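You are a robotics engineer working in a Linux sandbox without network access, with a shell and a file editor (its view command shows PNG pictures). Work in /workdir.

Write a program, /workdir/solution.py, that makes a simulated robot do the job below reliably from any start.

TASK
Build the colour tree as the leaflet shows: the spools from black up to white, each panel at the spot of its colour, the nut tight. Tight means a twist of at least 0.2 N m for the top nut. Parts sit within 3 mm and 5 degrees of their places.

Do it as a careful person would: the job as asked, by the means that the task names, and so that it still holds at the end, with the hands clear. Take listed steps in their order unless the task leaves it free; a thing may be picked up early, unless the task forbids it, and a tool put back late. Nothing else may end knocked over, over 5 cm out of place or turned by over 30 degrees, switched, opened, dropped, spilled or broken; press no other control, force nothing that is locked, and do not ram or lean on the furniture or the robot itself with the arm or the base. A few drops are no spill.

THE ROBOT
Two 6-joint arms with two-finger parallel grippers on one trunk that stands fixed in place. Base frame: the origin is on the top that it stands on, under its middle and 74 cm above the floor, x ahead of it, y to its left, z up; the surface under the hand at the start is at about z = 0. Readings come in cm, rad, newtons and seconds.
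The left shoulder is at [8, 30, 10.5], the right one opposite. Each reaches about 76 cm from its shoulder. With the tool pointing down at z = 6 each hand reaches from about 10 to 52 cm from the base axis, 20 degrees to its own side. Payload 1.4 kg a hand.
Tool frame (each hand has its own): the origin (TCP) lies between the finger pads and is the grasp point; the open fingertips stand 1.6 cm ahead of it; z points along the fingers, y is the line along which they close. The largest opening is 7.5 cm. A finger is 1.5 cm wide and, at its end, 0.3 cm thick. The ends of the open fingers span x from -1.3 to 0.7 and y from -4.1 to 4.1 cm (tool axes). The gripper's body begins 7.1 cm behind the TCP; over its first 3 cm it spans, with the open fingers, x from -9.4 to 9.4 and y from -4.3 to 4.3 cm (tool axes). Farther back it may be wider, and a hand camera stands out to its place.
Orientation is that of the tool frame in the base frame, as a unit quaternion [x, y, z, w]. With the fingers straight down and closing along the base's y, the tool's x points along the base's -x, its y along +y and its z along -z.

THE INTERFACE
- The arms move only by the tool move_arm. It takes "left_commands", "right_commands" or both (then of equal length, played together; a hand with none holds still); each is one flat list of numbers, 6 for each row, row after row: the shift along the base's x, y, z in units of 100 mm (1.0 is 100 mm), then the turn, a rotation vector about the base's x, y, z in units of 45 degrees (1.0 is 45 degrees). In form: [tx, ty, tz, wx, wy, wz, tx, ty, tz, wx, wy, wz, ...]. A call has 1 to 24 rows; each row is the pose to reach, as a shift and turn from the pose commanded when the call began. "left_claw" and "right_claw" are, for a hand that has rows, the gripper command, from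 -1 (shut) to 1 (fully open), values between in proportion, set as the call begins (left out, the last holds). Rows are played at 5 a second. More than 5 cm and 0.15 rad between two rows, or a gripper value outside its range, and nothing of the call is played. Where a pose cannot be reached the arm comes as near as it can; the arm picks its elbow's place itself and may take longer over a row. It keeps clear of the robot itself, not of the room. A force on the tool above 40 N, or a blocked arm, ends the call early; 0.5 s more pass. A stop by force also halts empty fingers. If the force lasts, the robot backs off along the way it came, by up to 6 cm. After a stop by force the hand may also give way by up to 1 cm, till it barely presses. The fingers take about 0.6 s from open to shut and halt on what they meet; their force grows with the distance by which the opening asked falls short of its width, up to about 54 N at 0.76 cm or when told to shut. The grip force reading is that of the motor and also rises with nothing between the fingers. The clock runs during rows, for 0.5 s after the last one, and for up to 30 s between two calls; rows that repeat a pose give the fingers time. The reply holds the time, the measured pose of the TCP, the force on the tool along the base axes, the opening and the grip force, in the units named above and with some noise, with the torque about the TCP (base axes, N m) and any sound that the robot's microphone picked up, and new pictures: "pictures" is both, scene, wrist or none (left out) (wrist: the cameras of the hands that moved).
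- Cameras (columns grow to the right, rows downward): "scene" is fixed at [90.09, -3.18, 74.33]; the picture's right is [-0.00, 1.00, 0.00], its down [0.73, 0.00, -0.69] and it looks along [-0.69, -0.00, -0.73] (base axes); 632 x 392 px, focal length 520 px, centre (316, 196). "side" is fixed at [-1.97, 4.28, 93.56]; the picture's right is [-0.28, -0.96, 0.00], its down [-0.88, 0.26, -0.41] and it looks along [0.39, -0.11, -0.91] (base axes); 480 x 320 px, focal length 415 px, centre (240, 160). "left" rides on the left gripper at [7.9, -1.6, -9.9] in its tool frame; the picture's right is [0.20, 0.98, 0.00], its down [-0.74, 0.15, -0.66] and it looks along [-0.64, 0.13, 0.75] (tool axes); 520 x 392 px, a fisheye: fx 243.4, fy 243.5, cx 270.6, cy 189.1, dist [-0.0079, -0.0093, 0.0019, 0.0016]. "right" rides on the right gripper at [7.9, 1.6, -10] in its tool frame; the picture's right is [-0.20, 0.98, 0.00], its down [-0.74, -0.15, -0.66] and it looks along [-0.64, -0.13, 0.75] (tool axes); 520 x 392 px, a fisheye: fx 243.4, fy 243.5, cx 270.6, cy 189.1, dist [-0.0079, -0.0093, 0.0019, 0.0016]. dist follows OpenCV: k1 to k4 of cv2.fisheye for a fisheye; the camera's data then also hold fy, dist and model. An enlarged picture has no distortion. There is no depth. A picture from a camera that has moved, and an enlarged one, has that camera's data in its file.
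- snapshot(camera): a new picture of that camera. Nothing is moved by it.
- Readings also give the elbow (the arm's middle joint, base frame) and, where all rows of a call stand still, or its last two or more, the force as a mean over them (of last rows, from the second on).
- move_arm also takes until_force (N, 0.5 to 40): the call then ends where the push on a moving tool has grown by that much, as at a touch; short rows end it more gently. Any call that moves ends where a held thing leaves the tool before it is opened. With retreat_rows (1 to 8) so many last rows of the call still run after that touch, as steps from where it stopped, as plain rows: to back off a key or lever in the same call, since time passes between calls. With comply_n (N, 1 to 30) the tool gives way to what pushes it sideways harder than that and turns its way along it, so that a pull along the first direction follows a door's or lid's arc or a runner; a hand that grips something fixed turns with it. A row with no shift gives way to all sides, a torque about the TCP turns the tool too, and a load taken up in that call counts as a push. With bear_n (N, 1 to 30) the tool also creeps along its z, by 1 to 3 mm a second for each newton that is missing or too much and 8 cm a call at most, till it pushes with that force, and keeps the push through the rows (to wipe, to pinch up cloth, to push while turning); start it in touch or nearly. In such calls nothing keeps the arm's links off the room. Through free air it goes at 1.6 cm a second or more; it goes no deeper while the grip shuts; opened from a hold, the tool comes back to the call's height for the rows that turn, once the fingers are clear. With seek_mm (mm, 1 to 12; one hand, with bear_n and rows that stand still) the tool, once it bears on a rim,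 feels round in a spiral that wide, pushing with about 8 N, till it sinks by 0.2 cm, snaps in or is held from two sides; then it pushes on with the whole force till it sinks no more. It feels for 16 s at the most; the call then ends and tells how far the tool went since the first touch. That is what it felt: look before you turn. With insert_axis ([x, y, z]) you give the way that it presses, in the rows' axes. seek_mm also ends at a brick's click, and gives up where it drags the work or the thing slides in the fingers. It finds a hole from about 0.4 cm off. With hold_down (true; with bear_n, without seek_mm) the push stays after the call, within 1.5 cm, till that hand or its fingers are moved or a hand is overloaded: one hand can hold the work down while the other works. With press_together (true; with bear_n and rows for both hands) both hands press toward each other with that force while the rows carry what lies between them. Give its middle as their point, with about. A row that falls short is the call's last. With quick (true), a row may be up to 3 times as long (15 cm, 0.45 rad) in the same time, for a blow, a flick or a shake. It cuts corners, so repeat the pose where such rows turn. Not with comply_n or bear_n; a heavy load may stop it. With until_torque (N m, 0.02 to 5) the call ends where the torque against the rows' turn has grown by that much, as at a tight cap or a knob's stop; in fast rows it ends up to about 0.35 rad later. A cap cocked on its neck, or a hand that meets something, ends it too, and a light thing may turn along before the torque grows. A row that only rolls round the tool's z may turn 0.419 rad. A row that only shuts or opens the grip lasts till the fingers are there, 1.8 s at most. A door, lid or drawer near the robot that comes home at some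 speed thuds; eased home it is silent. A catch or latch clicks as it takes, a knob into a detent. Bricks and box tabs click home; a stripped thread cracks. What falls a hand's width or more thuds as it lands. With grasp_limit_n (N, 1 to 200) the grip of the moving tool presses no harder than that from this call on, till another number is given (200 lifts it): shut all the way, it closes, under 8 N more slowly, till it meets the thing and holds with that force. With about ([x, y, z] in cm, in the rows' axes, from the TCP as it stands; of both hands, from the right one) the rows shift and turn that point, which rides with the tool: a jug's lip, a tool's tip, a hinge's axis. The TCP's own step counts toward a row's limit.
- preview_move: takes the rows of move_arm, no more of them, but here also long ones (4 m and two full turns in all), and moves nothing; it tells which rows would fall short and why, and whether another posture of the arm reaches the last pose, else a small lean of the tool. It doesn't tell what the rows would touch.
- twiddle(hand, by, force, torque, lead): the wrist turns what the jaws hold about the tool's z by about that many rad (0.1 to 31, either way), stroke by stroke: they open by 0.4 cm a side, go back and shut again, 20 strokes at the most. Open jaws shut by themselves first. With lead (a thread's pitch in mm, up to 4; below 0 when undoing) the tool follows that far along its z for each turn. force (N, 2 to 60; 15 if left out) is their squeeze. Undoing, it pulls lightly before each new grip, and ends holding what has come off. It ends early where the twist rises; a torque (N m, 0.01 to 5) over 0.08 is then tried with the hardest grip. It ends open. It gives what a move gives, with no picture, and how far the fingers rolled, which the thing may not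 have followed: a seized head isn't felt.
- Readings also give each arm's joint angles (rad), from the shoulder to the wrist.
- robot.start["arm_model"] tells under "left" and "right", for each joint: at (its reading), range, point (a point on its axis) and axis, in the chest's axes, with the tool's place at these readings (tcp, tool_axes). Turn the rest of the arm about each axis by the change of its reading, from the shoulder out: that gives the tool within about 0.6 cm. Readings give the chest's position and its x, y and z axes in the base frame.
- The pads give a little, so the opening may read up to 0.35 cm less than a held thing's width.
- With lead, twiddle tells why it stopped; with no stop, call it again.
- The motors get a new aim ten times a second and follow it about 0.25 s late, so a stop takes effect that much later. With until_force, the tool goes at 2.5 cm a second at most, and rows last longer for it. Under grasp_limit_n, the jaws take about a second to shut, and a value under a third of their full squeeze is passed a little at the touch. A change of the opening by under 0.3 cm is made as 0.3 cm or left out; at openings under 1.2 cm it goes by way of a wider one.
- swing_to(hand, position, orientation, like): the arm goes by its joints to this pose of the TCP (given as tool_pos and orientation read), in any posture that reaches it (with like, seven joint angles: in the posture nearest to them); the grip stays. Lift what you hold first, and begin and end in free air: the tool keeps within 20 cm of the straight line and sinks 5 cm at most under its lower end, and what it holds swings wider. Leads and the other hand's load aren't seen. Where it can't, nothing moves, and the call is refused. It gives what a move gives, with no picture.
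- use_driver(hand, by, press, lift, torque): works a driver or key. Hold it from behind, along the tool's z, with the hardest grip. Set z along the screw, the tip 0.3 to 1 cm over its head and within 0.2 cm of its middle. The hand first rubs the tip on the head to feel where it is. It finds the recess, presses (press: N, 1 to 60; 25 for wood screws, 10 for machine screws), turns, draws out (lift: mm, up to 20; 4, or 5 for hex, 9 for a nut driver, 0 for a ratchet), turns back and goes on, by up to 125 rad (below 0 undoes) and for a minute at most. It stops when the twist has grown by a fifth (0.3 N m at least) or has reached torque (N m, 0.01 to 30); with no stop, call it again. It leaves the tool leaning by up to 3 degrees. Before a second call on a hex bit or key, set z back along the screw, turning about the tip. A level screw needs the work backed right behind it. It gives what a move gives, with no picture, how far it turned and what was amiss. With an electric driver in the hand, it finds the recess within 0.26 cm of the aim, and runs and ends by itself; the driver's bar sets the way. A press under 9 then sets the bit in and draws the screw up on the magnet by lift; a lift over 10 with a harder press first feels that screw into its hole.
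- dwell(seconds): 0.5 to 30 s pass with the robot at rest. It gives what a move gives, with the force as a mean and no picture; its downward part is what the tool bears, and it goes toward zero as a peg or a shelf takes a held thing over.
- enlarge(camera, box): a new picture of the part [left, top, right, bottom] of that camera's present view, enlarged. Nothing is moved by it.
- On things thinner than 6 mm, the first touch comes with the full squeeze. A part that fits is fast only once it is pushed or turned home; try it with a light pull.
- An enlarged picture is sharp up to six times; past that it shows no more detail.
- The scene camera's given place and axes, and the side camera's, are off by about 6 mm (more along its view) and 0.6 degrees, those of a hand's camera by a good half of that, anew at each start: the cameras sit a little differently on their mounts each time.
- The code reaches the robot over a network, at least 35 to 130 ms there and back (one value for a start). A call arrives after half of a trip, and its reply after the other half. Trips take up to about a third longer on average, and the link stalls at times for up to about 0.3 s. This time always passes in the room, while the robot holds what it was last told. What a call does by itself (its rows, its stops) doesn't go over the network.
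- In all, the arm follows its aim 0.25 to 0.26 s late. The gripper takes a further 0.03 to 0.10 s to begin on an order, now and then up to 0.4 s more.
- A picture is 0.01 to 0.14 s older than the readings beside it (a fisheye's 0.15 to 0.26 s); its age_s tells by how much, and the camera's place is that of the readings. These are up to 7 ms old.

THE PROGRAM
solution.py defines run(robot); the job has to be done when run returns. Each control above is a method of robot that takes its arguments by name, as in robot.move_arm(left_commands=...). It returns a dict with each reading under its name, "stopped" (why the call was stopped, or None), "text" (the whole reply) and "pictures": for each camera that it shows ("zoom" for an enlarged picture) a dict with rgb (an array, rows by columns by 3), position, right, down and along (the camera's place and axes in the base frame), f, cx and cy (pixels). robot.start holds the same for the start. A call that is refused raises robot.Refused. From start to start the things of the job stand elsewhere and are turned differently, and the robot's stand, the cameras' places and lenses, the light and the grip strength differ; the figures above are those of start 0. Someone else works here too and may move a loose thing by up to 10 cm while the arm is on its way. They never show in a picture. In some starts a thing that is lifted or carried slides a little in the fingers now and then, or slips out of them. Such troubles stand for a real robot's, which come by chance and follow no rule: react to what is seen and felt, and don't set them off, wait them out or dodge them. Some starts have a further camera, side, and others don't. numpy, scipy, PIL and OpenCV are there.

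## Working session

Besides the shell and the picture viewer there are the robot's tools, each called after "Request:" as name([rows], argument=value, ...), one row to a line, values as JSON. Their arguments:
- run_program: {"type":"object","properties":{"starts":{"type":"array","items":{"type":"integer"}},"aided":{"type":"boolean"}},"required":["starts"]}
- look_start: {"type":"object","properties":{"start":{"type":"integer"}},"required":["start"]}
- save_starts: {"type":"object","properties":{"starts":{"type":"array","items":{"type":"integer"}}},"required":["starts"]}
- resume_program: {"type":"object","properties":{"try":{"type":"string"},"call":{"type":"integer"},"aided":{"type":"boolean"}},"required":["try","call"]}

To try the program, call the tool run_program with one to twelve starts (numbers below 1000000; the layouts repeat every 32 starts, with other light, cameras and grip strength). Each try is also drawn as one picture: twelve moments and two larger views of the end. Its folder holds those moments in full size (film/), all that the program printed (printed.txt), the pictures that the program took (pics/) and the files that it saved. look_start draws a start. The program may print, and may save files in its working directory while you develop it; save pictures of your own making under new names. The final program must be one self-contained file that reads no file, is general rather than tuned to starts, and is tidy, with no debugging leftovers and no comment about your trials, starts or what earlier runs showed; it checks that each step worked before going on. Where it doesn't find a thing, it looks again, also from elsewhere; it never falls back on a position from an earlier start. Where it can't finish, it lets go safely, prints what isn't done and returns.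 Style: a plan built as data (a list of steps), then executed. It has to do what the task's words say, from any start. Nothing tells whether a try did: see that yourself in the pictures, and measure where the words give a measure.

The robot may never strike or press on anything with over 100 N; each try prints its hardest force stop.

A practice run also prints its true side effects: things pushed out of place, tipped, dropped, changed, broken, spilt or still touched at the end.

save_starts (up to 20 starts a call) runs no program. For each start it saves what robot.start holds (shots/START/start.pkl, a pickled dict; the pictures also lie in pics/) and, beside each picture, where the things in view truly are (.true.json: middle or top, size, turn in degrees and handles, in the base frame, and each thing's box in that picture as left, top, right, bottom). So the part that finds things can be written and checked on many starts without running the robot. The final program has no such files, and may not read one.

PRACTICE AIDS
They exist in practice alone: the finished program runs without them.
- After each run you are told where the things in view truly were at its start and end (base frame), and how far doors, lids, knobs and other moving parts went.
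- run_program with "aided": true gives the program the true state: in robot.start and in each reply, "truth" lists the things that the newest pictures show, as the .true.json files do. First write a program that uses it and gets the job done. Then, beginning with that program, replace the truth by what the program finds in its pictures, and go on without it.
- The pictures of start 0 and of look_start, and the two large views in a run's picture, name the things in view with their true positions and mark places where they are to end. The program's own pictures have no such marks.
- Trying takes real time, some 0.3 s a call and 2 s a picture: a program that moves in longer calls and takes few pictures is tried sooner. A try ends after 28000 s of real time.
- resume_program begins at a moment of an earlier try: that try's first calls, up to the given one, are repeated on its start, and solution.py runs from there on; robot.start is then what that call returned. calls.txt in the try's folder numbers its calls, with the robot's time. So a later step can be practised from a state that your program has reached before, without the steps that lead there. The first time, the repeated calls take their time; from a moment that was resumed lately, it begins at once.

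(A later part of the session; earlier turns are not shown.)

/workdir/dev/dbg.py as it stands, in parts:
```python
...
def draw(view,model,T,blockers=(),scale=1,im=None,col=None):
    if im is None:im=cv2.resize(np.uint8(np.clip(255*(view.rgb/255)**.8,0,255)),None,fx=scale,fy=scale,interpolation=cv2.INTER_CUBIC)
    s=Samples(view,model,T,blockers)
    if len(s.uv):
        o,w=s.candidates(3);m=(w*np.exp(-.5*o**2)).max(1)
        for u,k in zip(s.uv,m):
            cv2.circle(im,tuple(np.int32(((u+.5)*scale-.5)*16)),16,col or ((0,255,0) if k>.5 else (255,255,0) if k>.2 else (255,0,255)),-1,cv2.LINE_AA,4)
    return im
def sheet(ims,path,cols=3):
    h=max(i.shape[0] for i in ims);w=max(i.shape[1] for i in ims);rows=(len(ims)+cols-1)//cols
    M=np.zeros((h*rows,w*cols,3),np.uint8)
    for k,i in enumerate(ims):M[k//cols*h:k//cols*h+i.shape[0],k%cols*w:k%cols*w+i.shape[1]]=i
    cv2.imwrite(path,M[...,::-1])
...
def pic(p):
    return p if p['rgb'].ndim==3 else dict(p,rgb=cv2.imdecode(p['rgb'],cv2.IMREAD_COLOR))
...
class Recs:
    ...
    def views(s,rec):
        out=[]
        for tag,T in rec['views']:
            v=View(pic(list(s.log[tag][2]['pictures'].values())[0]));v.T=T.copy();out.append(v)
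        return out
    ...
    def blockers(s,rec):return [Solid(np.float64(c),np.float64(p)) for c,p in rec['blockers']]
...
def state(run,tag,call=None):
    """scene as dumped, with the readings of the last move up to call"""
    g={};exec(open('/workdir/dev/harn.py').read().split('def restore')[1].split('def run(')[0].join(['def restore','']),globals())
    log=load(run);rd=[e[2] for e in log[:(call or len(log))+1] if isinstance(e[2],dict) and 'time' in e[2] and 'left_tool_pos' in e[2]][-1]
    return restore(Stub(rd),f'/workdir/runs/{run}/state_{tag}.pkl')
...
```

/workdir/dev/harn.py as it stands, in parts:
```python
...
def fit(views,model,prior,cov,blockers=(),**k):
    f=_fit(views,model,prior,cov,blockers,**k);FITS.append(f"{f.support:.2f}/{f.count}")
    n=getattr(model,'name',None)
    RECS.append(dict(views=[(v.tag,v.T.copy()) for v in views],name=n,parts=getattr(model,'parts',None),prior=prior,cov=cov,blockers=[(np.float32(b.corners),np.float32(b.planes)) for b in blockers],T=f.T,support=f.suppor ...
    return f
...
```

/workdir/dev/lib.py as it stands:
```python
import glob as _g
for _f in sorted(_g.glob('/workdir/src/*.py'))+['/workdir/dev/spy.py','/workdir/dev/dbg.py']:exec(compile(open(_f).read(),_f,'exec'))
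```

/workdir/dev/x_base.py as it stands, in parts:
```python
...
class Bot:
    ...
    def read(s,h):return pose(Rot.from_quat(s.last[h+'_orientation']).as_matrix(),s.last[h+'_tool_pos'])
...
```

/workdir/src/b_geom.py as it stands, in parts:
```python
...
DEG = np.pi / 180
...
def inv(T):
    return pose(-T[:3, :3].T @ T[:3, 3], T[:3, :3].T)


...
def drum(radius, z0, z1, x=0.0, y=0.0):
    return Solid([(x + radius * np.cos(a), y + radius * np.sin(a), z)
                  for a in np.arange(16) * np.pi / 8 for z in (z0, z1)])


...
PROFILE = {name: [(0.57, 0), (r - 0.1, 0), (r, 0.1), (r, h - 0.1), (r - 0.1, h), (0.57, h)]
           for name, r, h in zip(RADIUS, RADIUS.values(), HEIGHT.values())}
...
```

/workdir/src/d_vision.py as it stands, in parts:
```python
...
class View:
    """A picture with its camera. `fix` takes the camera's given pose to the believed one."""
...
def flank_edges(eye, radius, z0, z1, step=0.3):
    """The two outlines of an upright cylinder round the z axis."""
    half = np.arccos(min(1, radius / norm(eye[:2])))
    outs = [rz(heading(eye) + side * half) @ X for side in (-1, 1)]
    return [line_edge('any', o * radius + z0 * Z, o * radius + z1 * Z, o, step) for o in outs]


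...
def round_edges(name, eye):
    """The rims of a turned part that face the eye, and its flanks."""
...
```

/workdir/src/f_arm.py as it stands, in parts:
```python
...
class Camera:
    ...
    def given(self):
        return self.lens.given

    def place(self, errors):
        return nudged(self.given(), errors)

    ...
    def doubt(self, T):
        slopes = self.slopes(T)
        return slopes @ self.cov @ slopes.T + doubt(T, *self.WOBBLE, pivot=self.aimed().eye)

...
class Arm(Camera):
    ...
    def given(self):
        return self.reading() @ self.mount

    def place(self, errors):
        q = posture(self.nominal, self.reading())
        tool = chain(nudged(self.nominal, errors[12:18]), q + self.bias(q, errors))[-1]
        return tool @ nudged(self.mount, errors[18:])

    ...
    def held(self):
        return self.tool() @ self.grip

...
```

```bash
cd /workdir; cat src/g_grasp.py src/h_skills.py
```

```text
# ---------------------------------------------------------------- choosing how to hold a part
# A hold is the tool's pose in the part's frame. A way is a few tool poses that must all be free.

YAWS = pose(R=np.array([rz(a) for a in np.radians(np.arange(0, 360, 12))]))
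TIP_ABOVE = dict(dict.fromkeys(SPOOLS, 0.5), disc=0.0, nut=0.55)
PANEL_OPENING, PANEL_RELEASE = 3.0, 1.8
HAND_OVER_COST = 0.8


def opening_for(name):
    return PANEL_OPENING if name in COLOURS else min(FULL_OPENING, 2 * RADIUS[name] + 2.2)


def round_hold(name, tilt):
    R = ry(np.pi - tilt)
    return pose((0, 0, TIP_ABOVE[name]) - R @ (0.6, 0, FINGERTIP), R)


def backed(tools, distance):
    """Where the tool stands before it moves in to a hold, and after it has let go."""
    return tools @ pose(-distance * Z)


@functools.lru_cache
def panel_holds(colour):
    """Holds with both pads well on the panel's faces, and what each is worth for pushing it home."""
    upper = itertools.product((-60, -45, -30, -15, 0, 8, 15, 22, 30, 37, 45, 60, 75),
                              np.arange(-1, 4, 0.8), (13, 12.3, 11.4, 10.4, 9.3, 8.2, 7.1))
    lower = itertools.product((-135, -90, 90, 135, 180), (-0.5, 1.5), (1.5, 3, 5, 8))
    holds = np.array([pose((x, 0, z), ry(np.pi - a * DEG) @ rz(roll))
                      for a, x, z in (*upper, *lower) for roll in (0, np.pi)])
    pads = at(holds, [(0, 0, 1.3), (-1.1, 0, 0.2), (0.5, 0, 0.2), (0, 0, -0.3)])
    on_face = (clearance(pads[:, :, None], 0, SHAPE[colour]) < 0.01).all(-1)
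    body = hand_solids(PANEL_OPENING, 0)[4:] + [box((6, -3, -13), (11, 3, -8))]
    balls = load_balls(colour)
    free = clearance(at(np.linalg.inv(holds), balls[:, :3]), balls[:, 3], body) > 1.3
    holds = holds[on_face & free]
    depth = (clearance(at(holds, [(-0.5, 0, -1.3), (-0.5, 0, -2.2)])[:, :, None], 0, SHAPE[colour]) < 0.01).sum(-1)
    return holds, 0.08 * depth - 0.1 * (np.abs(holds[:, 0, 3]) - 0.5).clip(0)


def beside(hold, holds):
    """For each of the holds, whether a second hand has room there while one hand is at `hold`."""
    balls = hand_balls(PANEL_OPENING, 0)
    balls = balls[balls[:, 1] >= 0]
    hand = hand_solids(PANEL_OPENING, 0)[2:] + [box((6, -3, -13), (10.5, 3, -8.3))]
    points = at(inv(hold) @ holds, balls[:, :3])
    points[..., 1] = np.abs(points[..., 1])
    return clearance(points, balls[:, 3], hand, 1.3) > 1.1


@functools.lru_cache
def hold_pairs(colour):
    holds = panel_holds(colour)[0]
    return np.array([beside(hold, holds) for hold in holds])


def merit(arm, ways, solids, opening):
    """For each way, how comfortably the arm follows it: up to 1.5, or -inf if it cannot."""
    q = posture(arm.base(), np.stack(np.broadcast_arrays(*ways), -3))
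    room = arm.room(q).min(-1) / 0.12
    free = np.zeros(room.shape)
    if (room > 0).any():
        free[room > 0] = arm.clearance(q[room > 0], solids, opening).min(-1)
    least = np.minimum(room, free)
    return np.where(least > 0.05, least.clip(0, 1) + 0.06 * room.clip(0, 4) + 0.1 * free.clip(0, 2.5), -np.inf)


def obstacles(arm, name):
    return arm.scene.things(name) + arm.scene.fixtures


def approach(name, holds):
    """From where the hand looks at a part before it moves in: its fingers are clear of the part there."""
    if name not in COLOURS:
        return shifted(backed(holds, 3), 3 * Z)
    distances = np.arange(5, 12.0)
    tips = at(holds[..., None, :, :] @ pose(-distances[:, None] * Z), [(0, 0, FINGERTIP), (-2, 0, 0), (-4, 0, -2), (-6, 0, -4)])
    return holds @ pose(-distances[(clearance(tips, 0, SHAPE[name]) > 1.8).argmax(-1)][..., None] * Z)


def pick_merit(arm, name, T, holds):
    solids = obstacles(arm, name) + ([TABLE] if name in COLOURS else [])
    return merit(arm, [T @ approach(name, holds), T @ holds, shifted(T @ holds, 3 * Z)], solids, opening_for(name))


def slot_entry(slot):
    """Where a panel begins its way into the slot: above it and a little away from the trunk."""
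    return slot @ pose((1.5, 0, FOOT_H - SLOT_FLOOR + 1.3))


def slot_merit(arm, colour, holds):
    slot = slot_pose(arm.scene.lying['foot'], colour)
    ways = [slot_entry(slot) @ holds, shifted(slot @ holds, 2.9 * Z), slot @ holds, backed(slot @ holds, 3.5)]
    return merit(arm, ways, obstacles(arm, colour) + [TABLE], PANEL_RELEASE)


def rod_merit(arm, name, holds):
    """For each hold, and each turn of the part about the rod."""
    tools = arm.scene.lying['foot'] @ YAWS @ holds[..., None, :, :]
    ways = [shifted(tools, z * Z) for z in (ROD_TOP + 1.8, max(SEAT[name], 12.2))]
    solids = [s for s in obstacles(arm, name) if norm(s.centre[:2] - arm.scene.lying['foot'][:2, 3]) > 0.5]
    return merit(arm, ways, solids, opening_for(name))


def panel_values(scene, colour, hand_overs):
    """For each arm and hold, how good the best way into the slot is, with so many hand-overs at most."""
    holds, worth = panel_holds(colour)
    values = np.array([slot_merit(arm, colour, holds) + worth for arm in scene.arms])
    for _ in range(hand_overs):
        passed = np.where(hold_pairs(colour), values[::-1, None], -np.inf).max(-1)
        values = np.maximum(values, np.minimum(passed, 1.5) + 0.5 * worth - HAND_OVER_COST)
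    return values


def choose_panel_pick(scene, colour):
    holds = panel_holds(colour)[0]
    picks = np.array([pick_merit(arm, colour, scene.lying[colour], holds) for arm in scene.arms])
    for hand_overs in (0, 3):
        total = picks + panel_values(scene, colour, hand_overs)
        if total.max() > 3 - HAND_OVER_COST:
            break
    side, k = np.unravel_index(total.argmax(), total.shape)
    if np.isinf(total[side, k]):
        raise Trouble('no hand can reach it')
    return scene.arms[side], holds[k]


def choose_meeting(giver, taker):
    """The taker's hold on the giver's panel, and the panel's pose in free air for the hand-over."""
    scene, colour, given = giver.scene, giver.load, inv(giver.grip)
    holds = panel_holds(colour)[0]
    values = np.where(beside(given, holds), panel_values(scene, colour, 2)[scene.arms.index(taker)], -np.inf)
    rng, n = np.random.default_rng(2), 5000
    places = pose(rng.uniform((20, -14, 24), (38, 14, 38), (n, 3)), Rotation.random(n, rng).as_matrix()) @ pose(-7 * Z)
    solids = scene.things() + scene.fixtures
    gives = merit(giver, [places @ given, places @ approach(colour, given)], solids, PANEL_OPENING)
    places, gives = places[gives > 1.2], gives[gives > 1.2]
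    for k in np.argsort(-values)[:min(30, np.isfinite(values).sum())]:
        takes = merit(taker, [places @ holds[k], places @ approach(colour, holds[k])], solids, PANEL_OPENING)
        total = gives + takes - 0.01 * places[:, 2, 3]
        for j in np.argsort(-total)[:min(8, (takes > 1.1).sum())]:
            other = giver.solids(colour, posture(giver.base(), places[j] @ given))
            if taker.clearance(posture(taker.base(), places[j] @ holds[k]), other, PANEL_OPENING) > 0.6:
                return holds[k], places[j]
    raise Trouble('there is no way to hand it over')


def choose_round_pick(scene, name, T):
    """The best arm and hold for a round part at T, and whether that arm can also put it on the rod."""
    holds = np.array([round_hold(name, tilt * DEG) for tilt in (10, 18, 25, 31, 37, 42)])
    picks = np.array([pick_merit(arm, name, T, YAWS @ holds[:, None]) for arm in scene.arms])
    places = np.array([rod_merit(arm, name, holds).max(-1, keepdims=True) for arm in scene.arms])
    direct = (picks + places).max() > 1.5
    total = picks + places if direct else picks
    side, k, yaw = np.unravel_index(total.argmax(), total.shape)
    if np.isinf(total.max()):
        raise Trouble('no hand can reach it')
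    return scene.arms[side], YAWS[yaw] @ holds[k], direct


# ---------------------------------------------------------------- looking at a thing

def corners(name, T):
    return at(T, np.concatenate([solid.corners for solid in SHAPE[name]]))


def resting_doubt(name, T, shift):
    if name in COLOURS:
        return doubt(T, [shift, shift, 0.1], np.radians([3, 1, 4]), axes=T[:3, :3])
    return doubt(T, [shift, shift, 0.03], 0.1 * DEG)


def grip_doubt(arm):
    """A held part lies flat between the pads, but it may have slid or turned along them."""
    tool = arm.tool()
    return doubt(arm.held(), [0.4, 0.15, 0.4], np.radians([1, 4, 1]), tool[:3, 3], tool[:3, :3])


def locate(camera, name, T, own):
    """The pose of a thing that is believed to be at T, give or take `own`."""
    views = camera.pictures(corners(name, T))
    found = fit(views, model_of(name), T, camera.doubt(T) + own, camera.scene.blockers(name))
    if found.support < 0.4 or found.count < 25:
        raise Trouble(f'the {name} part is not where it was')
    return found.T


def check_width(arm):
    if abs(arm.width() - thickness(arm.load) + 0.1) > 0.25:
        raise Trouble('it is not between the fingers')


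def check_grip(arm):
    """Makes sure that the part is still in the hand, and measures how it lies there."""
    check_width(arm)
    with contextlib.suppress(Trouble):
        arm.grip = inv(arm.tool()) @ locate(arm, arm.load, arm.held(), grip_doubt(arm))
    return arm.held()


def post_observer(arm, T, points):
    """Brings a hand's camera to where it sees the points, and the panel at T from the side."""
    q, eyes = arm.vantages(points.mean(0), 20, 55, 0.35)
    solids = arm.scene.things() + arm.scene.other(arm).solids()
    way = at(inv(T), eyes)
    worth = np.abs(unit(way)[:, 1]).clip(0, 0.6) - 0.01 * norm(way, axis=1)
    seen = np.array([1 - hidden(points, eye, solids).mean() for eye in eyes])
    if seen.any():
        arm.travel(q[np.argmax(seen + worth)], margin=3.5)


def measure(name, T, cov, focus, cameras):
    """Where a part near T is against the foot, by each of the cameras that sees the focus points."""
    scene, witnesses = cameras[0].scene, 0
    foot = scene.lying['foot']
    for camera in cameras:
        if camera is not cameras[0] and hidden(focus, camera.aimed().eye, scene.blockers(name)).mean() > 0.7:
            continue
        views = camera.pictures(np.r_[corners(name, T), corners('foot', foot)], corners(name, T), focus)
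        anchor = views and camera.register(views)
        if anchor:
            blur = carried(anchor.cov, foot, T) + doubt(T, 0.02, 0.1 * DEG)
            found = fit(views, model_of(name), T, cov + blur, scene.blockers(name))
            if found.support > 0.4 and found.count > 25:
                step, cov = learned(cov, np.eye(6), cov + blur, found, gap(found.T, T))
                T, witnesses = nudged(T, step), witnesses + 1
                if scene.holder(name):
                    scene.holder(name).grip = inv(scene.holder(name).tool()) @ T
    if not witnesses:
        raise Trouble('no camera sees it together with the foot')
    return T


def watch(arm, focus, helpers):
    """Measures where the held part is."""
    check_width(arm)
    return measure(arm.load, arm.held(), grip_doubt(arm) + arm.doubt(arm.held()), focus, [arm, *helpers])


# ---------------------------------------------------------------- taking a part

def thickness(name):
    return THICK if name in COLOURS else 2 * RADIUS[name]


def close_on(arm, name, T, hold):
    arm.settle(T @ (approach(name, hold) @ pose(Z) if name in COLOURS else backed(hold, 3)), within=0.3)
    arm.settle(T @ hold, within=0.2, angle=1.3 * DEG)
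    if abs(arm.jaws(0, grasp_limit_n=200 if name in COLOURS else 25) - thickness(name) + 0.1) > 0.25:
        raise Trouble('the fingers did not get hold of it')
    arm.load, arm.grip = name, inv(arm.tool()) @ T


def upright(T):
    """A leaning panel's pose once it has been set straight in its slot."""
    return pose(at(T, 0.8 * Z) - 0.8 * Z, rz(heading(T[:3, 0])))


def slot_is_empty(arm, T):
    """Whether the slot of a stand lies open at T, as far as any camera can tell."""
    scene, model, told = arm.scene, model_of('empty slot'), []
    for camera in (arm, *scene.fixed):
        if len(Samples(camera.aimed(), model, T, scene.blockers()).uv) > 10:
            views = camera.pictures(at(T, 1.6 * Z + 2.5 * BEVELS))
            own = doubt(T, [0.3, 0.3, 0.05], np.radians([0.1, 0.1, 2]))
            told.append(fit(views, model, T, camera.doubt(T) + own, scene.blockers()).support > 0.5)
            if told[-1]:
                break
    return any(told) or not told


def draw_out(arm, T):
    """Pulls a panel out of its stand, which is light and comes along if the tab is canted."""
    for cant in (0, 2, -2):
        tool = T @ pose(R=rx(cant * DEG)) @ inv(arm.grip)
        if cant:
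            arm.settle(tool, within=0.3)
        arm.glide(shifted(tool, 3.5 * Z), 0.4)
        if slot_is_empty(arm, T):
            return
        arm.glide(tool, 0.5)
    let_go(arm, T, PANEL_OPENING)
    raise Trouble('it sticks in its stand')


def take(arm, name, hold):
    scene = arm.scene
    scene.other(arm).park()
    arm.jaws(opening_for(name))
    arm.go(upright(scene.lying[name]) @ approach(name, hold))
    scene.lying[name] = locate(arm, name, scene.lying[name], resting_doubt(name, scene.lying[name], 0.6))
    T = upright(scene.lying[name])
    close_on(arm, name, T, hold)
    del scene.lying[name]
    if name in COLOURS:
        draw_out(arm, T)
    else:
        arm.glide(shifted(arm.tool(), 3.5 * Z), 0.6)
    check_grip(arm)


def hand_over(giver):
    name, taker = giver.load, giver.scene.other(giver)
    check_grip(giver)
    hold, place = choose_meeting(giver, taker)
    giver.go(place @ inv(giver.grip))
    taker.jaws(PANEL_OPENING)
    taker.go(check_grip(giver) @ approach(name, hold))
    T = locate(taker, name, giver.held(), giver.doubt(giver.held()) + grip_doubt(giver))
    close_on(taker, name, T, hold)
    giver.jaws(PANEL_OPENING)
    giver.load = None
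    giver.glide(giver.tool() @ giver.grip @ approach(name, inv(giver.grip)))
    giver.park()
    return taker


# ---------------------------------------------------------------- putting a part in its place

STROKE, HOVER = 1.3, 0.35


def steer(arm, T, within, *sights):
    """Lowers the held part to T in the same short stroke again and again, and mends the aim
    by what is seen: the joints' friction and play then act alike each time."""
    arm.glide(shifted(T, STROKE * Z) @ inv(arm.grip), keep=0)
    aim = shifted(arm.aim, -0.75 * STROKE * Z)
    for count in range(8):
        arm.slide(aim, STROKE * np.array([0.6, 0.9, 0.9, 0.7, 0.5, 0.3, 0.15, 0.05, 0, 0]))
        miss = gap(T, watch(arm, *sights))
        askew = norm(miss[:3]) > (1.3 + 0.3 * count) * DEG
        if norm(miss[3:5]) < within * (1 + count / 6) and abs(miss[5]) < 0.2 and not askew:
            return
        aim = shifted(swung(aim, miss[:3] * askew, (aim @ arm.grip)[:3, 3]), miss[3:] * (0.8 if count > 1 else 1))
    raise Trouble('it does not come to rest over its place')


def enter(arm, T, depth, within, *sights):
    """Sets the held part just over the mouth T of its place, and lets it in by so much."""
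    for _ in range(5):
        steer(arm, shifted(T, HOVER * Z), within, *sights)
        arm.slide(arm.aim, np.linspace(0, -HOVER - depth, 7)[1:])
        if watch(arm, *sights)[2, 3] < T[2, 3] - depth / 2:
            return
        arm.slide(arm.aim, [0.5, 1.0, 1.5])
    raise Trouble('it does not go in')


def let_go(arm, T, opening):
    arm.jaws(opening)
    arm.scene.lying[arm.load], arm.load = T, None
    arm.withdraw()


def confirm(arm, name, place, focus, helpers):
    """Measures a part that has been let go, and counts it as built if it sits in its place."""
    scene = arm.scene
    play = doubt(place, [0.05, 0.05, 0.3], np.radians([2, 1, 0.6] if name in COLOURS else 0.3), axes=place[:3, :3])
    T = scene.lying[name] = measure(name, place, play, focus, [arm, *helpers])
    if norm(gap(T, place)[3:]) > 0.25 or norm(gap(T, place)[:3]) > 4.5 * DEG:
        raise Trouble('it does not sit in its place')
    scene.built.append(name)


def put_on_rod(arm):
    scene, name = arm.scene, arm.load
    axis = scene.lying['foot'] @ YAWS[rod_merit(arm, name, inv(arm.grip)).argmax()]
    tip = at(axis, (ROD_TOP + 0.5) * Z + 1.2 * BEVELS)
    arm.go(shifted(axis, (ROD_TOP + 1.8) * Z) @ inv(arm.grip))
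    watch(arm, tip, scene.fixed)
    enter(arm, shifted(axis, ROD_TOP * Z), 0.7, 0.13, tip, scene.fixed)
    heights = np.arange(ROD_TOP - 0.8, SEAT[name] + 0.15, -0.2)
    tools = np.array([shifted(axis, z * Z) @ inv(arm.grip) for z in heights])
    q = posture(arm.base(), tools)
    good = (arm.room(q) > 0) & (arm.clearance(q, scene.things() + [TABLE], opening_for(name)) > 0.3)
    last = np.argmin(np.r_[good, False]) - 1
    for k in range(last % 10, last + 1, 10):
        arm.glide(tools[k])
    seat = shifted(axis, SEAT[name] * Z)
    let_go(arm, seat, opening_for(name))
    confirm(arm, name, seat, corners(name, seat), scene.fixed)


def put_in_slot(arm):
    scene, name = arm.scene, arm.load
    slot = slot_pose(scene.lying['foot'], name)
    mouth = shifted(slot, (FOOT_H - SLOT_FLOOR) * Z)
    focus = at(mouth, list(itertools.product((-1.9, 0, 1.9), (-0.4, 0.4), (0.1, 1.5))))
    arm.go(slot_entry(slot) @ inv(arm.grip))
    post_observer(scene.other(arm), slot, focus)
    sights = focus, [scene.other(arm)] + scene.fixed
    watch(arm, *sights)
    enter(arm, mouth, 0.55, 0.05, *sights)
    arm.slide(arm.aim, np.linspace(0, slot[2, 3] - arm.held()[2, 3] - 0.15, 6)[1:])
    let_go(arm, slot, PANEL_RELEASE)
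    confirm(arm, name, slot, *sights)
```

```bash
cd /workdir; cat dev/harn.py dev/e8.py dev/spy.py dev/dbg.py build.sh
```

```text
# ---- dev harness: truth-based survey, state saving, error notes
import os as _os
R=None
def note(*a):print(f"[{len([e for e in R.log if e[0]!='mark'])-1}]",*a)
def terr(sc,name,T,ref=True):
    t=R.truth.get(LONG[name])
    if not t:return ''
    c=at(T,(2,0,6.75) if name in COLOURS else (0,0,HEIGHT[name]/2))
    return f"err{c-np.array(t['centre'])} tilt {lean(T)/DEG:.1f}/{t['tilt']}"+(f" yaw {wrap(heading(T[:3,0])-t['yaw']*DEG)/DEG:.1f}" if name in COLOURS else '')
_fit=fit;FITS=[]
RECS=[]
_model_of=model_of
def model_of(name,*a):
    m=_model_of(name,*a);m.name=name;return m
_tree=Scene.tree
def _tr(self):
    m=_tree(self);m.name='foot';m.parts={n:inv(self.lying['foot'])@self.lying[n] for n in self.built};return m
Scene.tree=_tr
_confirm=confirm
def confirm(arm,name,place,*a):
    FITS.clear()
    try:_confirm(arm,name,place,*a)
    finally:g=gap(inv(place)@arm.scene.lying[name],np.eye(4));note(' confirm',fits(),g[3:],(g[:3]/DEG).round(1))
_picture=Camera.picture
def _pic(self,frame=None):
    v=_picture(self,frame);v.tag=len(R.log)-1;return v
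Camera.picture=_pic
def fit(views,model,prior,cov,blockers=(),**k):
    f=_fit(views,model,prior,cov,blockers,**k);FITS.append(f"{f.support:.2f}/{f.count}")
    n=getattr(model,'name',None)
    RECS.append(dict(views=[(v.tag,v.T.copy()) for v in views],name=n,parts=getattr(model,'parts',None),prior=prior,cov=cov,blockers=[(np.float32(b.corners),np.float32(b.planes)) for b in blockers],T=f.T,support=f.support,truth=R.truth.get(LONG.get(n)),call=len(R.log)-1))
    return f
def fits():
    s=' '.join(FITS[-8:]);FITS.clear();return s
_locate=locate
def locate(cam,name,T,own):
    FITS.clear()
    try:N=_locate(cam,name,T,own)
    except Trouble:note('locate failed',name,fits());raise
    note(' loc',cam.name[0],fits(),gap(N,T)[3:].round(1),terr(cam.scene,name,N));return N
_empty=slot_is_empty
def slot_is_empty(arm,T):
    FITS.clear();a=_empty(arm,T);note(' empty',a,fits(),'cant',round(arm.held()[2,1]/DEG,1));return a
_watch=watch
def watch(arm,focus,*a):
    FITS.clear();b=arm.held()
    try:N=_watch(arm,focus,*a)
    except Trouble:note('watch failed',fits());raise
    foot=arm.scene.lying['foot'];ref=slot_pose(foot,arm.load) if arm.load in COLOURS else foot
    rel=inv(ref)@N
    ax=rotvec(rel[:3,:3])/DEG if arm.load in COLOURS else np.array([lean(rel)/DEG])
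    note('  w',min(FITS),len(FITS)//2,rel[:3,3],ax.round(1),'Fz',round(arm.scene.readings[arm.name+'_contact_force'][2]));return N
def quick_survey(r,n=4):
    sc=Scene(r)
    for arm in sc.arms:arm.rise()
    for arm in sc.arms:arm.park()
    for cam in sc.fixed:cam.picture()
    for k,l in LONG.items():
        if l in r.truth:sc.lying[k]=true_pose(r.truth[l],k)
        else:print('missing',k)
    sc.stands={c:sc.lying[c] for c in COLOURS if c in sc.lying}
    foot=sc.lying['foot'];P=corners('foot',foot);sc.fixtures=FIXTURES+[leaflet_zone(foot[1,3]+33,foot[1,3]-33)]
    for cam in sc.fixed:
        v=cam.pictures(P);v and cam.register(v)
    for arm in sc.arms:
        Q,E=arm.vantages(at(foot,4*Z),24,45);Q=Q[[not hidden(at(foot,[4*Z]),e,sc.things('foot'))[0] for e in E]];seen=[arm.joints()]
        for k in range(n):
            d=norm(Q[:,None]-np.array(seen),axis=-1).min(1);q=Q[d.argmax() if k else d.argmin()];seen.append(q)
            arm.travel(q,margin=3.9)
            vs=[arm.picture()];z=arm.close_up(P,25 if k<2 else 10);vs+=[z] if z else []
            arm.register(vs)
        arm.park()
    return sc
def dump(sc,tag):
    st=dict(sc={k:v for k,v in sc.__dict__.items() if k not in('robot','arms','fixed','readings','fixtures')},cams={c.name:{k:v for k,v in c.__dict__.items() if k not in('scene',)} for c in sc.arms+sc.fixed})
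    for c in st['cams'].values():c['lens']=dict(c['lens'].__dict__,rgb=None,smooth=None)
    _pk.dump(st,open(f'state_{tag}.pkl','wb'));note('state',tag)
def restore(r,path):
    st=_pk.load(open(path,'rb'));sc=Scene.__new__(Scene);sc.__dict__.update(st['sc']);sc.robot,sc.readings,sc.fixtures=r,r.start,FIXTURES+[leaflet_zone(sc.lying['foot'][1,3]+33,sc.lying['foot'][1,3]-33)];sc.arms,sc.fixed=[],[]
    for n,d in st['cams'].items():
        c=(Arm if n in BASES else Camera).__new__(Arm if n in BASES else Camera);c.__dict__.update(d);c.scene=sc
        c.lens=View.__new__(View);c.lens.__dict__.update(d['lens']);(sc.arms if n in BASES else sc.fixed).append(c)
    return sc
def run(robot):
    global R
    R=Spy(robot)
    try:main(R)
    except Exception:print(_tb.format_exc()[-900:])
    finally:R.save();_pk.dump(RECS,open('fits.pkl','wb'))
def main(r):
    sc=restore(r,'/workdir/runs/018_start0/state_green.pkl')
    for n in COLOURS:
        slot=slot_pose(sc.lying['foot'],n);sc.built.remove(n)
        try:confirm(sc.arms[1],n,slot,corners(n,slot),[sc.arms[0]]+sc.fixed)
        except Trouble as e:print(e);sc.built.append(n)
    n='disc';arm,h,direct=choose_round_pick(sc,n,sc.lying[n]);note(n,arm.name,direct)
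    take(arm,n,h);put_on_rod(arm);dump(sc,n)
    n='nut';arm,h,direct=choose_round_pick(sc,n,sc.lying[n]);note(n,arm.name,direct)
    take(arm,n,h);dump(sc,'nut_held')
    arm.park();arm.pictures(corners(n,arm.held()));o=sc.other(arm)
    Q,E=o.vantages(arm.held()[:3,3],20,40,-1);k=np.argsort(np.abs(unit(E-arm.held()[:3,3])@arm.held()[:3,2]+.4))
    for j in k:
        if not hidden(arm.held()[None,:3,3],E[j],arm.solids(n))[0]:o.travel(Q[j]);o.pictures(corners(n,arm.held()));break


# ---- dev only: logs every call for replay
import pickle as _pk, traceback as _tb, time as _time
class Spy:
    def __init__(s,robot):
        s._r=robot;s.start=robot.start;s.Refused=robot.Refused;s.log=[('start',{},robot.start)];s.truth={}
        s._see(robot.start)
    def _see(s,r):
        for t in r.get('truth',[]) or []:s.truth[t['name']]=t
    def __getattr__(s,name):
        f=getattr(s._r,name)
        def g(**k):
            try:r=f(**k)
            except s.Refused as e:
                s.log.append((name,k,'REFUSED '+str(e)));raise
            s._see(r)
            slim={a:b for a,b in r.items() if a!='text' or name!='move_arm' or r.get('stopped') or 'sound' in b or 'seek_mm' in k}
            if r.get('pictures'):slim['pictures']={c:dict(p,rgb=cv2.imencode('.png',np.ascontiguousarray(p['rgb']),[cv2.IMWRITE_PNG_COMPRESSION,1])[1]) for c,p in r['pictures'].items()}
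            s.log.append((name,dict(k),slim));return r
        return g
    def save(s):_pk.dump(s.log,open('log.pkl','wb'))
LONG={'foot':'colour tree foot','disc':'top disc','nut':'top nut',**{c:c+' colour panel' for c in COLOURS},**{c:c+' spool' for c in SPOOLS}}
def true_pose(t,name):
    R=rz(t['yaw']*DEG);c=np.array(t['centre'],float)
    if name in COLOURS:return pose(c-R@[2,0,6.75],R)
    return pose([c[0],c[1],t['foot_top_z'][0]],R)
np.set_printoptions(precision=2,suppress=True,linewidth=170)
import pickle,json,glob,time,sys
def draw(view,model,T,blockers=(),scale=1,im=None,col=None):
    if im is None:im=cv2.resize(np.uint8(np.clip(255*(view.rgb/255)**.8,0,255)),None,fx=scale,fy=scale,interpolation=cv2.INTER_CUBIC)
    s=Samples(view,model,T,blockers)
    if len(s.uv):
        o,w=s.candidates(3);m=(w*np.exp(-.5*o**2)).max(1)
        for u,k in zip(s.uv,m):
            cv2.circle(im,tuple(np.int32(((u+.5)*scale-.5)*16)),16,col or ((0,255,0) if k>.5 else (255,255,0) if k>.2 else (255,0,255)),-1,cv2.LINE_AA,4)
    return im
def sheet(ims,path,cols=3):
    h=max(i.shape[0] for i in ims);w=max(i.shape[1] for i in ims);rows=(len(ims)+cols-1)//cols
    M=np.zeros((h*rows,w*cols,3),np.uint8)
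    for k,i in enumerate(ims):M[k//cols*h:k//cols*h+i.shape[0],k%cols*w:k%cols*w+i.shape[1]]=i
    cv2.imwrite(path,M[...,::-1])
np.set_printoptions(precision=2,suppress=True,linewidth=170)

def load(run):
    log=pickle.load(open(f'/workdir/runs/{run}/log.pkl','rb'))
    return log
def pic(p):
    return p if p['rgb'].ndim==3 else dict(p,rgb=cv2.imdecode(p['rgb'],cv2.IMREAD_COLOR))
class Stub:
    def __init__(s,start):s.start=start
def truths(run):
    th={}
    for n,k,r in load(run):
        if isinstance(r,dict):
            for t in r.get('truth') or []:th.setdefault(t['name'],t)
    return {n:true_pose(th[l],n) for n,l in LONG.items() if l in th}
class Replay:
    class Refused(Exception):pass
    class Done(BaseException):pass
    def __init__(s,run,upto=None):
        s.log=[e for e in load(run) if e[0]!='mark'];s.start=s.log[0][2];s.i=0;s.upto=upto or len(s.log)-1
    def __getattr__(s,name):
        def g(**k):
            if s.i>=s.upto:raise s.Done('end')
            s.i+=1;n,kk,r=s.log[s.i]
            if n!=name or kk.get('camera')!=k.get('camera'):raise s.Done(f'diverged at {s.i}: {n} vs {name}')
            if isinstance(r,str):raise s.Refused(r)
            return dict(r,text=r.get('text',''),pictures={c:pic(p) for c,p in (r.get('pictures') or {}).items()})
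        return g
class Recs:
    def __init__(s,d):
        d=d if d[0]=='/' else '/workdir/runs/'+d
        s.log=pickle.load(open(d+'/log.pkl','rb'));s.r=pickle.load(open(d+'/fits.pkl','rb'))
    def views(s,rec):
        out=[]
        for tag,T in rec['views']:
            v=View(pic(list(s.log[tag][2]['pictures'].values())[0]));v.T=T.copy();out.append(v)
        return out
    def model(s,rec):return tree_model(rec.get('parts') or {}) if rec['name']=='foot' else model_of(rec['name'])
    def blockers(s,rec):return [Solid(np.float64(c),np.float64(p)) for c,p in rec['blockers']]
    def show(s,rec,k=-1,T=None,scale=1):
        return draw(s.views(rec)[k],s.model(rec),rec['T'] if T is None else T,s.blockers(rec),scale)
def state(run,tag,call=None):
    """scene as dumped, with the readings of the last move up to call"""
    g={};exec(open('/workdir/dev/harn.py').read().split('def restore')[1].split('def run(')[0].join(['def restore','']),globals())
    log=load(run);rd=[e[2] for e in log[:(call or len(log))+1] if isinstance(e[2],dict) and 'time' in e[2] and 'left_tool_pos' in e[2]][-1]
    return restore(Stub(rd),f'/workdir/runs/{run}/state_{tag}.pkl')
def nearest(arm,q,opening=None,cargo=None):
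    sc=arm.scene
    named=[(n,moved(SHAPE[n],T)) for n,T in sc.lying.items()]+[('stand',[s for T in sc.stands.values() for s in moved(STAND,T)]),('fix',FIXTURES),('leaf',sc.fixtures[len(FIXTURES):]),('table',[TABLE]),('other',sc.other(arm).solids())]
    return sorted((round(float(arm.clearance(q[None],s,opening,cargo)[0]),2),n) for n,s in named)[:3]
#!/bin/bash
# build.sh            -> final program
# build.sh dev/exp.py -> program + spy + experiment
cd /workdir
if [ -z "$1" ]; then cat src/*.py > solution.py; else cat src/*.py dev/spy.py "$@" > solution.py; fi
python3 -c "import ast;ast.parse(open('solution.py').read())"
```

```bash
cd /workdir; ls runs/019_start0/pics | tail -12; ls runs/019_start0; ls pics | head -50; cat mont.py; cat dev/e6.py; cat dev/album.py; cat dev/fake.py; cat dev/m14.py
```

```text
1271_right.json
1271_right.png
1272_zoom.json
1272_zoom.png
1274_right.json
1274_right.png
1275_zoom.json
1275_zoom.png
1278_left.json
1278_left.png
1279_zoom.json
1279_zoom.png
calls.txt
film
film.png
fits.pkl
log.pkl
pics
printed.txt
solution.py
state_disc.pkl
state_nut_held.pkl
import sys
from PIL import Image, ImageDraw
def mont(files,out,cols=2,scale=1.0,label=True):
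    ims=[Image.open(f).convert('RGB') for f in files]
    ims=[i.resize((int(i.width*scale),int(i.height*scale)),Image.LANCZOS) for i in ims]
    w=max(i.width for i in ims);h=max(i.height for i in ims)
    rows=(len(ims)+cols-1)//cols
    M=Image.new('RGB',(w*cols,h*rows))
    for k,i in enumerate(ims):
        if label: ImageDraw.Draw(i).text((3,3),'/'.join(files[k].split('/')[-3:]),fill=(255,255,0))
        M.paste(i,((k%cols)*w,(k//cols)*h))
    M.save(out)
if __name__=='__main__':
    mont(sys.argv[4:],sys.argv[1],int(sys.argv[2]),float(sys.argv[3]))
def park_q(arm,out=0.5):
    return np.array([out*np.sign(arm.nominal[1,3]),-0.6,1.5,1.2,0,0])
def run(robot):
    r=Spy(robot)
    try:main(r)
    except Exception:print(_tb.format_exc())
    r.save()
def main(r):
    sc=Scene(r)
    for arm in sc.arms:
        T=arm.tool();q=arm.joints()
        path=[]
        for up in np.arange(1,15,1.5):
            for tilt in np.arange(0,60,1)*DEG:
                qq=posture(arm.base(),shifted(swung(T,-tilt*(rz(q[0])@Y),T[:3,3]),up*Z))
                if arm.room(qq)>0:break
            path.append(qq)
        arm.play(np.array(path),rest=0)
    for arm in sc.arms:arm.travel(park_q(arm))
    r.log.append(('mark','tiles',{}))
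    for cam in sc.fixed:
        cam.picture();v=cam.aimed()
        for y in (-45,-15,15,45):
            for x in (14,40):
                cam.close_up(np.array([(x+a,y+b,z) for a in(-14,14) for b in(-16,16) for z in (0,4)]))
    for n,l in LONG.items():
        if l in r.truth:sc.lying[n]=true_pose(r.truth[l],n)
        else:print('missing',n)
    sc.stands={c:sc.lying[c] for c in COLOURS if c in sc.lying}
    foot=sc.lying['foot']
    def model(eye):return foot_edges(eye)+rod_edges(eye,FOOT_H),SHAPE['foot']
    P=np.concatenate([s.corners for s in moved(SHAPE['foot'],foot)])
    r.log.append(('mark','fixed',{}))
    for cam in sc.fixed:
        v=cam.close_up(P,12);f=v and cam.register([v],model,sc.blockers('foot'))
        print(cam.name,f and (round(f.support,2),f.count))
    for arm in sc.arms:
        r.log.append(('mark','calib',{}))
        t0=_time.process_time();Q=arm.vantages(at(foot,4*Z),24,45,'foot');print(arm.name,len(Q),round(_time.process_time()-t0,1))
        seen=[arm.joints()];out=[]
        for k in range(6):
            d=norm(Q[:,None]-np.array(seen),axis=-1).min(1);q=Q[d.argmax() if k else d.argmin()];seen.append(q)
            arm.travel(q,margin=3.9)
            vs=[arm.picture()];z=arm.close_up(P,25 if k<2 else 10);vs+=[z] if z else []
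            f=arm.register(vs,model,sc.blockers('foot'))
            out.append(f and (round(float(f.support),2),round(float(norm(gap(f.T,foot)[3:])),2),round(float(norm(gap(f.T,foot)[:3])/DEG),1)))
        print(out);print(' off',arm.errors[:12]/DEG,'mount',arm.errors[21:],np.sqrt(np.diag(arm.cov))[21:])
        r.log.append(('mark','scan',{}))
        for a in (-1,-0.35,0.35,1):
            T=arm.base()@pose(R=rz(a))@pose((24,0,13),ry(np.pi-28*DEG));q=posture(arm.base(),T)
            if arm.room(q)>0 and arm.clearance(q[None],arm.surroundings())[0]>2:
                arm.travel(q);arm.picture();arm.picture((140,0,400,200))
            else:print('skip',a,arm.room(q))
        arm.travel(park_q(arm))
exec(open('dev/lib.py').read())
def album(s):
    run=f'008_start{s}';log=load(run);W=truths(run);sc=Scene(Stub(log[0][2]));sc.lying=dict(W);foot=W['foot']
    def model(eye):return foot_edges(eye)+rod_edges(eye,FOOT_H),SHAPE['foot']
    mode=None;out=[];cams={c.name:c for c in sc.arms+sc.fixed};tiles=[]
    for i,(n,k,r) in enumerate(log):
        if n=='mark':mode=k;continue
        if n=='move_arm':sc.readings=r
        if n not in('snapshot','enlarge'):continue
        c=cams[k['camera']];p=pic(list(r['pictures'].values())[0]);fix=c.place(c.errors)@inv(c.given());arms=[x for a in sc.arms for x in a.solids()]
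        if mode=='tiles':tiles.append((c,p,n,arms))
        if mode=='fixed':c.register([View(p,fix)],model,sc.blockers('foot'))
        if mode=='calib' and n=='snapshot':
            vs=[View(p,fix),View(pic(log[i+1][2]['pictures']['zoom']),fix)];c.register(vs,model,sc.blockers('foot'));out.append((c.name,'calib',p,vs[0].T@inv(vs[0].given),arms))
        if mode=='scan':out.append((c.name,'scan' if n=='snapshot' else 'scanzoom',p,fix,arms))
    out=[(c.name,'whole' if n=='snapshot' else 'tile',p,c.place(c.errors)@inv(c.given()),arms) for c,p,n,arms in tiles]+out
    return W,out
for s in (0,2,5,6,8,10,13,15):pickle.dump(album(s),open(f'/tmp/alb{s}.pkl','wb'))
# kinematic stand-in for syntax checks: no pictures that mean anything
exec(open('/workdir/solution.py').read())
import pickle,glob,json,sys
class Fake:
    class Refused(Exception):pass
    def __init__(s,n):
        s.start=pickle.load(open(f'/workdir/shots/{n}/start.pkl','rb'));s.now={k:v for k,v in s.start.items() if k!='pictures'};s.rows=0
        th={}
        for f in glob.glob(f'/workdir/shots/{n}/pics/*.true.json'):
            for t in json.load(open(f))['things']:th[t['name']]=t
        s.start['truth']=list(th.values())
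        s.T={h:pose(s.now[h+'_tool_pos'],Rotation.from_quat(s.now[h+'_orientation']).as_matrix()) for h in BASES}
    def move_arm(s,**k):
        for h in BASES:
            if h+'_commands' in k:
                T0=p=s.T[h]
                for row in np.reshape(k[h+'_commands'],(-1,6)):
                    T=nudged(T0,np.r_[row[3:]*45*DEG,row[:3]*10]);g=gap(T,p);p=T;s.rows+=1
                    assert norm(g[:3])<.15 and norm(g[3:])<5,g
                s.T[h]=T;s.now[h+'_tool_pos']=T[:3,3];s.now[h+'_orientation']=Rotation.from_matrix(T[:3,:3]).as_quat()
            if h+'_claw' in k:s.now[h+'_gripper_width']=(k[h+'_claw']+1)*3.75
        return dict(s.now,stopped=None,pictures={},text='')
    def snapshot(s,camera):return dict(pictures={camera:s.start['pictures'][camera]})
    def enlarge(s,camera,box):return dict(pictures={'zoom':s.start['pictures'][camera]})
if __name__=='__main__':
    import os;os.chdir('/tmp')
    for n in sys.argv[1:]:
        f=Fake(n);t=_time.time();run(f);print('rows',f.rows,round(_time.time()-t,1))
exec(open('dev/lib.py').read())
def world(s):
    th={}
    for f in glob.glob(f'shots/{s}/pics/*.true.json'):
        for t in json.load(open(f))['things']:th[t['name']]=t
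    sc=Scene(Stub(pickle.load(open(f'shots/{s}/start.pkl','rb'))));sc.lying={n:true_pose(th[l],n) for n,l in LONG.items() if l in th}
    sc.stands={c:sc.lying[c] for c in COLOURS if c in sc.lying};y=sc.lying['foot'][1,3];sc.fixtures=FIXTURES+[leaflet_zone(y+33,y-33)];return sc
def desc(h):return f"{np.degrees(np.arctan2(h[0,2],-h[2,2])):.0f}{'+' if h[1,1]>0 else '-'}"
if __name__=='__main__':
  print({c:len(panel_holds(c)[0]) for c in COLOURS})
  for s in map(int,sys.argv[1:]):
    sc=world(s);o=[];t=time.time();foot=sc.lying['foot']
    for n in SPOOLS+('yellow','orange','red','purple','blue','green','disc','nut'):
        if n not in sc.lying:o.append(n[:3]+'?');continue
        try:
            if n in RADIUS:
                arm,h,direct=choose_round_pick(sc,n,sc.lying[n])
                o.append(f"{arm.name[0]}{np.degrees(np.arccos(-h[2,2])):.0f}:{pick_merit(arm,n,sc.lying[n],h[None])[0]:.1f}"+(f"/{rod_merit(arm,n,h).max():.1f}" if direct else 'R'))
                sc.lying[n]=shifted(foot,SEAT[n]*Z)
            else:
                arm,h=choose_panel_pick(sc,n);d=f"{n[:3]} {arm.name[0]}{desc(h)}:{pick_merit(arm,n,sc.lying[n],h[None])[0]:.1f}";del sc.lying[n]
                for k in range(4):
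                    m=slot_merit(arm,n,h[None])[0]
                    if m>0:break
                    arm.load,arm.grip=n,inv(h);h,P=choose_meeting(arm,sc.other(arm));arm.load=None;arm=sc.other(arm);d+=f">{arm.name[0]}{desc(h)}"
                o.append(d+f"/{m:.1f}");sc.lying[n]=slot_pose(foot,n)
        except Trouble as e:o.append(f'{n} FAIL {e}')
    print(s,' '.join(o),round(time.time()-t))
```

View /workdir/start0/pics/000_scene.png

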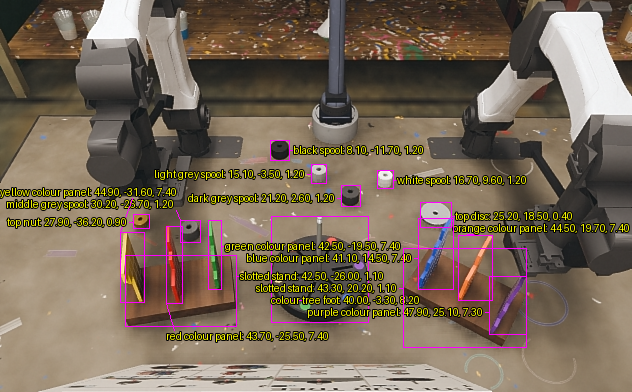

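```bash
cd /workdir; python3 mont.py /tmp/nut.png 2 1.0 runs/019_start0/pics/1272_zoom.png runs/019_start0/pics/1275_zoom.png runs/019_start0/pics/1278_left.png runs/019_start0/pics/1279_zoom.png; ls runs/019_start0/pics | tail -24
```

```text
1258_zoom.json
1258_zoom.png
1259_zoom.json
1259_zoom.png
1260_zoom.json
1260_zoom.png
1261_zoom.json
1261_zoom.png
1265_right.json
1265_right.png
1266_zoom.json
1266_zoom.png
1271_right.json
1271_right.png
1272_zoom.json
1272_zoom.png
1274_right.json
1274_right.png
1275_zoom.json
1275_zoom.png
1278_left.json
1278_left.png
1279_zoom.json
1279_zoom.png
```

View /tmp/nut.png

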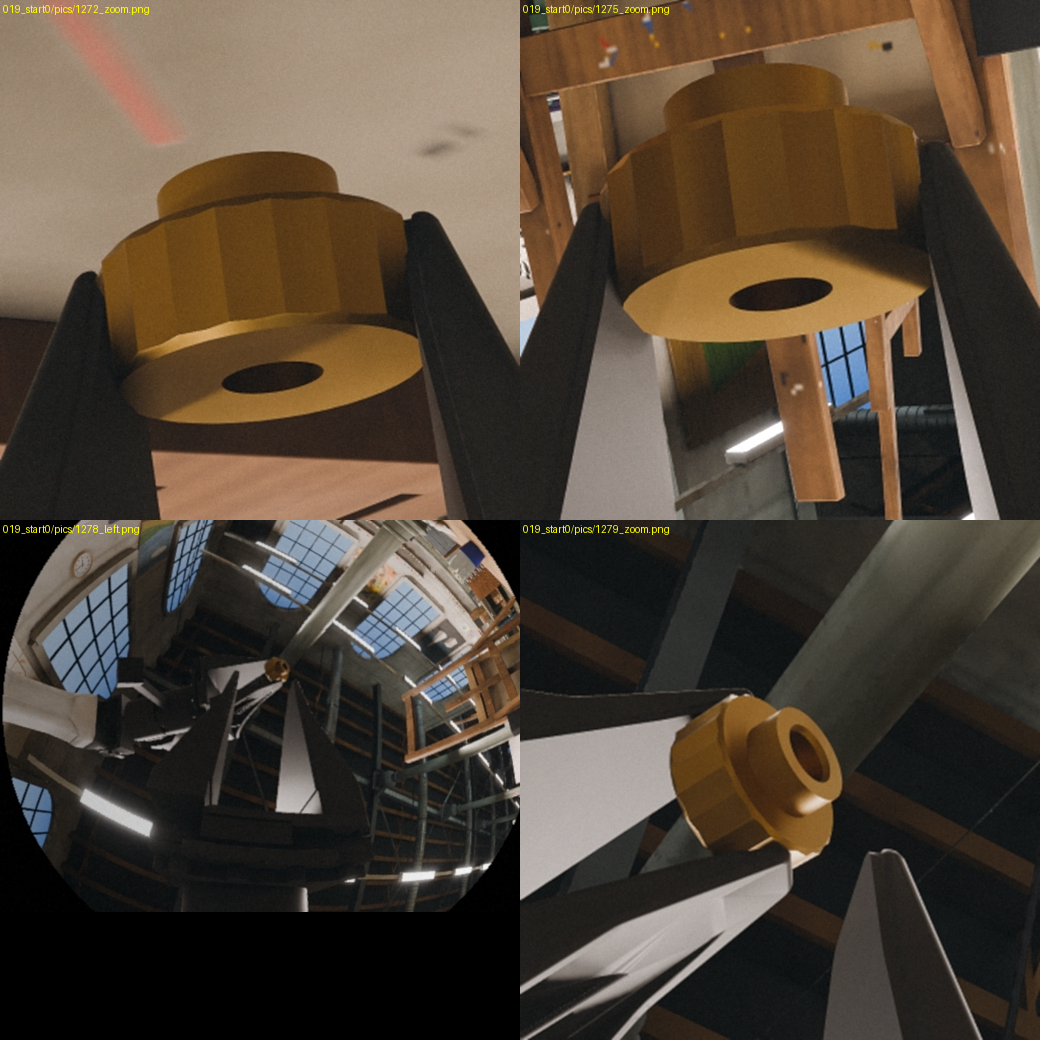

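```bash
cd /workdir; export OMP_NUM_THREADS=1 OPENBLAS_NUM_THREADS=1; cat dev/lib.py; cat > dev/m17.py <<'E'
exec(open('dev/lib.py').read())
R=Recs('019_start0')
recs=[r for r in R.r if r['name']=='nut'];print(len(recs),[(r['call'],round(r['support'],2)) for r in recs])
log=R.log
def V(i):return View(pic(list(log[i][2]['pictures'].values())[0]))
rec=recs[-1];v0=R.views(rec)[-1]
print([ (i,log[i][0]) for i in range(len(log)-12,len(log))])
import itertools
best=[]
for rc,hc,ch,rb in itertools.product((.8,.85,.9,.95),(.4,.5,.6),(.08,.12),(.41,)):
    PROFILE['nut']=[(rb,0),(rc,0),(rc,hc),(1.4-ch,hc),(1.4,hc+ch),(1.4,1.7-ch),(1.4-ch,1.7),(rb,1.7)]
    def model(eye):
        e=round_edges('nut',eye)+flank_edges(eye,rc,0,hc,.1);return e,[drum(rc,0,hc),drum(1.38,hc,1.7)]
    f=fit([v0],model,rec['T'],doubt(rec['T'],.3,3*DEG),R.blockers(rec))
    best.append((f.support,f.count,rc,hc,ch,f.T))
best.sort(key=lambda b:-b[0])
for b in best[:6]:print(np.round(b[:5],2))
_,_,rc,hc,ch,T=best[0];rb=.41
PROFILE['nut']=[(rb,0),(rc,0),(rc,hc),(1.4-ch,hc),(1.4,hc+ch),(1.4,1.7-ch),(1.4-ch,1.7),(rb,1.7)]
ims=[draw(v0,model,T,R.blockers(rec))]
# other hand
v=V(len(log)-1);rd=[e[2] for e in log if e[0]=='move_arm'][-1]
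sc=state('019_start0','nut_held');sc.readings=rd;a,o=sc.arms[1],sc.arms[0]
v.T=o.place(o.errors)@inv(o.given())@v.given
H=a.held();f=fit([v],model,H,doubt(H,1.0,4*DEG));print(f.support,f.count)
ims.append(draw(v,model,f.T))
sheet(ims,'/tmp/a.png',2)
E
./build.sh dev/harn.py dev/e8.py; python3 dev/m17.py
```

```text
import glob as _g
for _f in sorted(_g.glob('/workdir/src/*.py'))+['/workdir/dev/spy.py','/workdir/dev/dbg.py']:exec(compile(open(_f).read(),_f,'exec'))
2 [(123, np.float64(0.47)), (129, np.float64(0.46))]
[(125, 'move_arm'), (126, 'move_arm'), (127, 'move_arm'), (128, 'snapshot'), (129, 'enlarge'), (130, 'move_arm'), (131, 'snapshot'), (132, 'enlarge'), (133, 'move_arm'), (134, 'move_arm'), (135, 'snapshot'), (136, 'enlarge')]
[ 0.56 83.    0.95  0.5   0.08]
[ 0.55 80.    0.85  0.5   0.08]
[ 0.55 82.    0.85  0.6   0.08]
[ 0.54 80.    0.9   0.5   0.08]
[ 0.54 85.    0.95  0.6   0.08]
[ 0.53 77.    0.8   0.5   0.12]
0.4111911483566894 109
```

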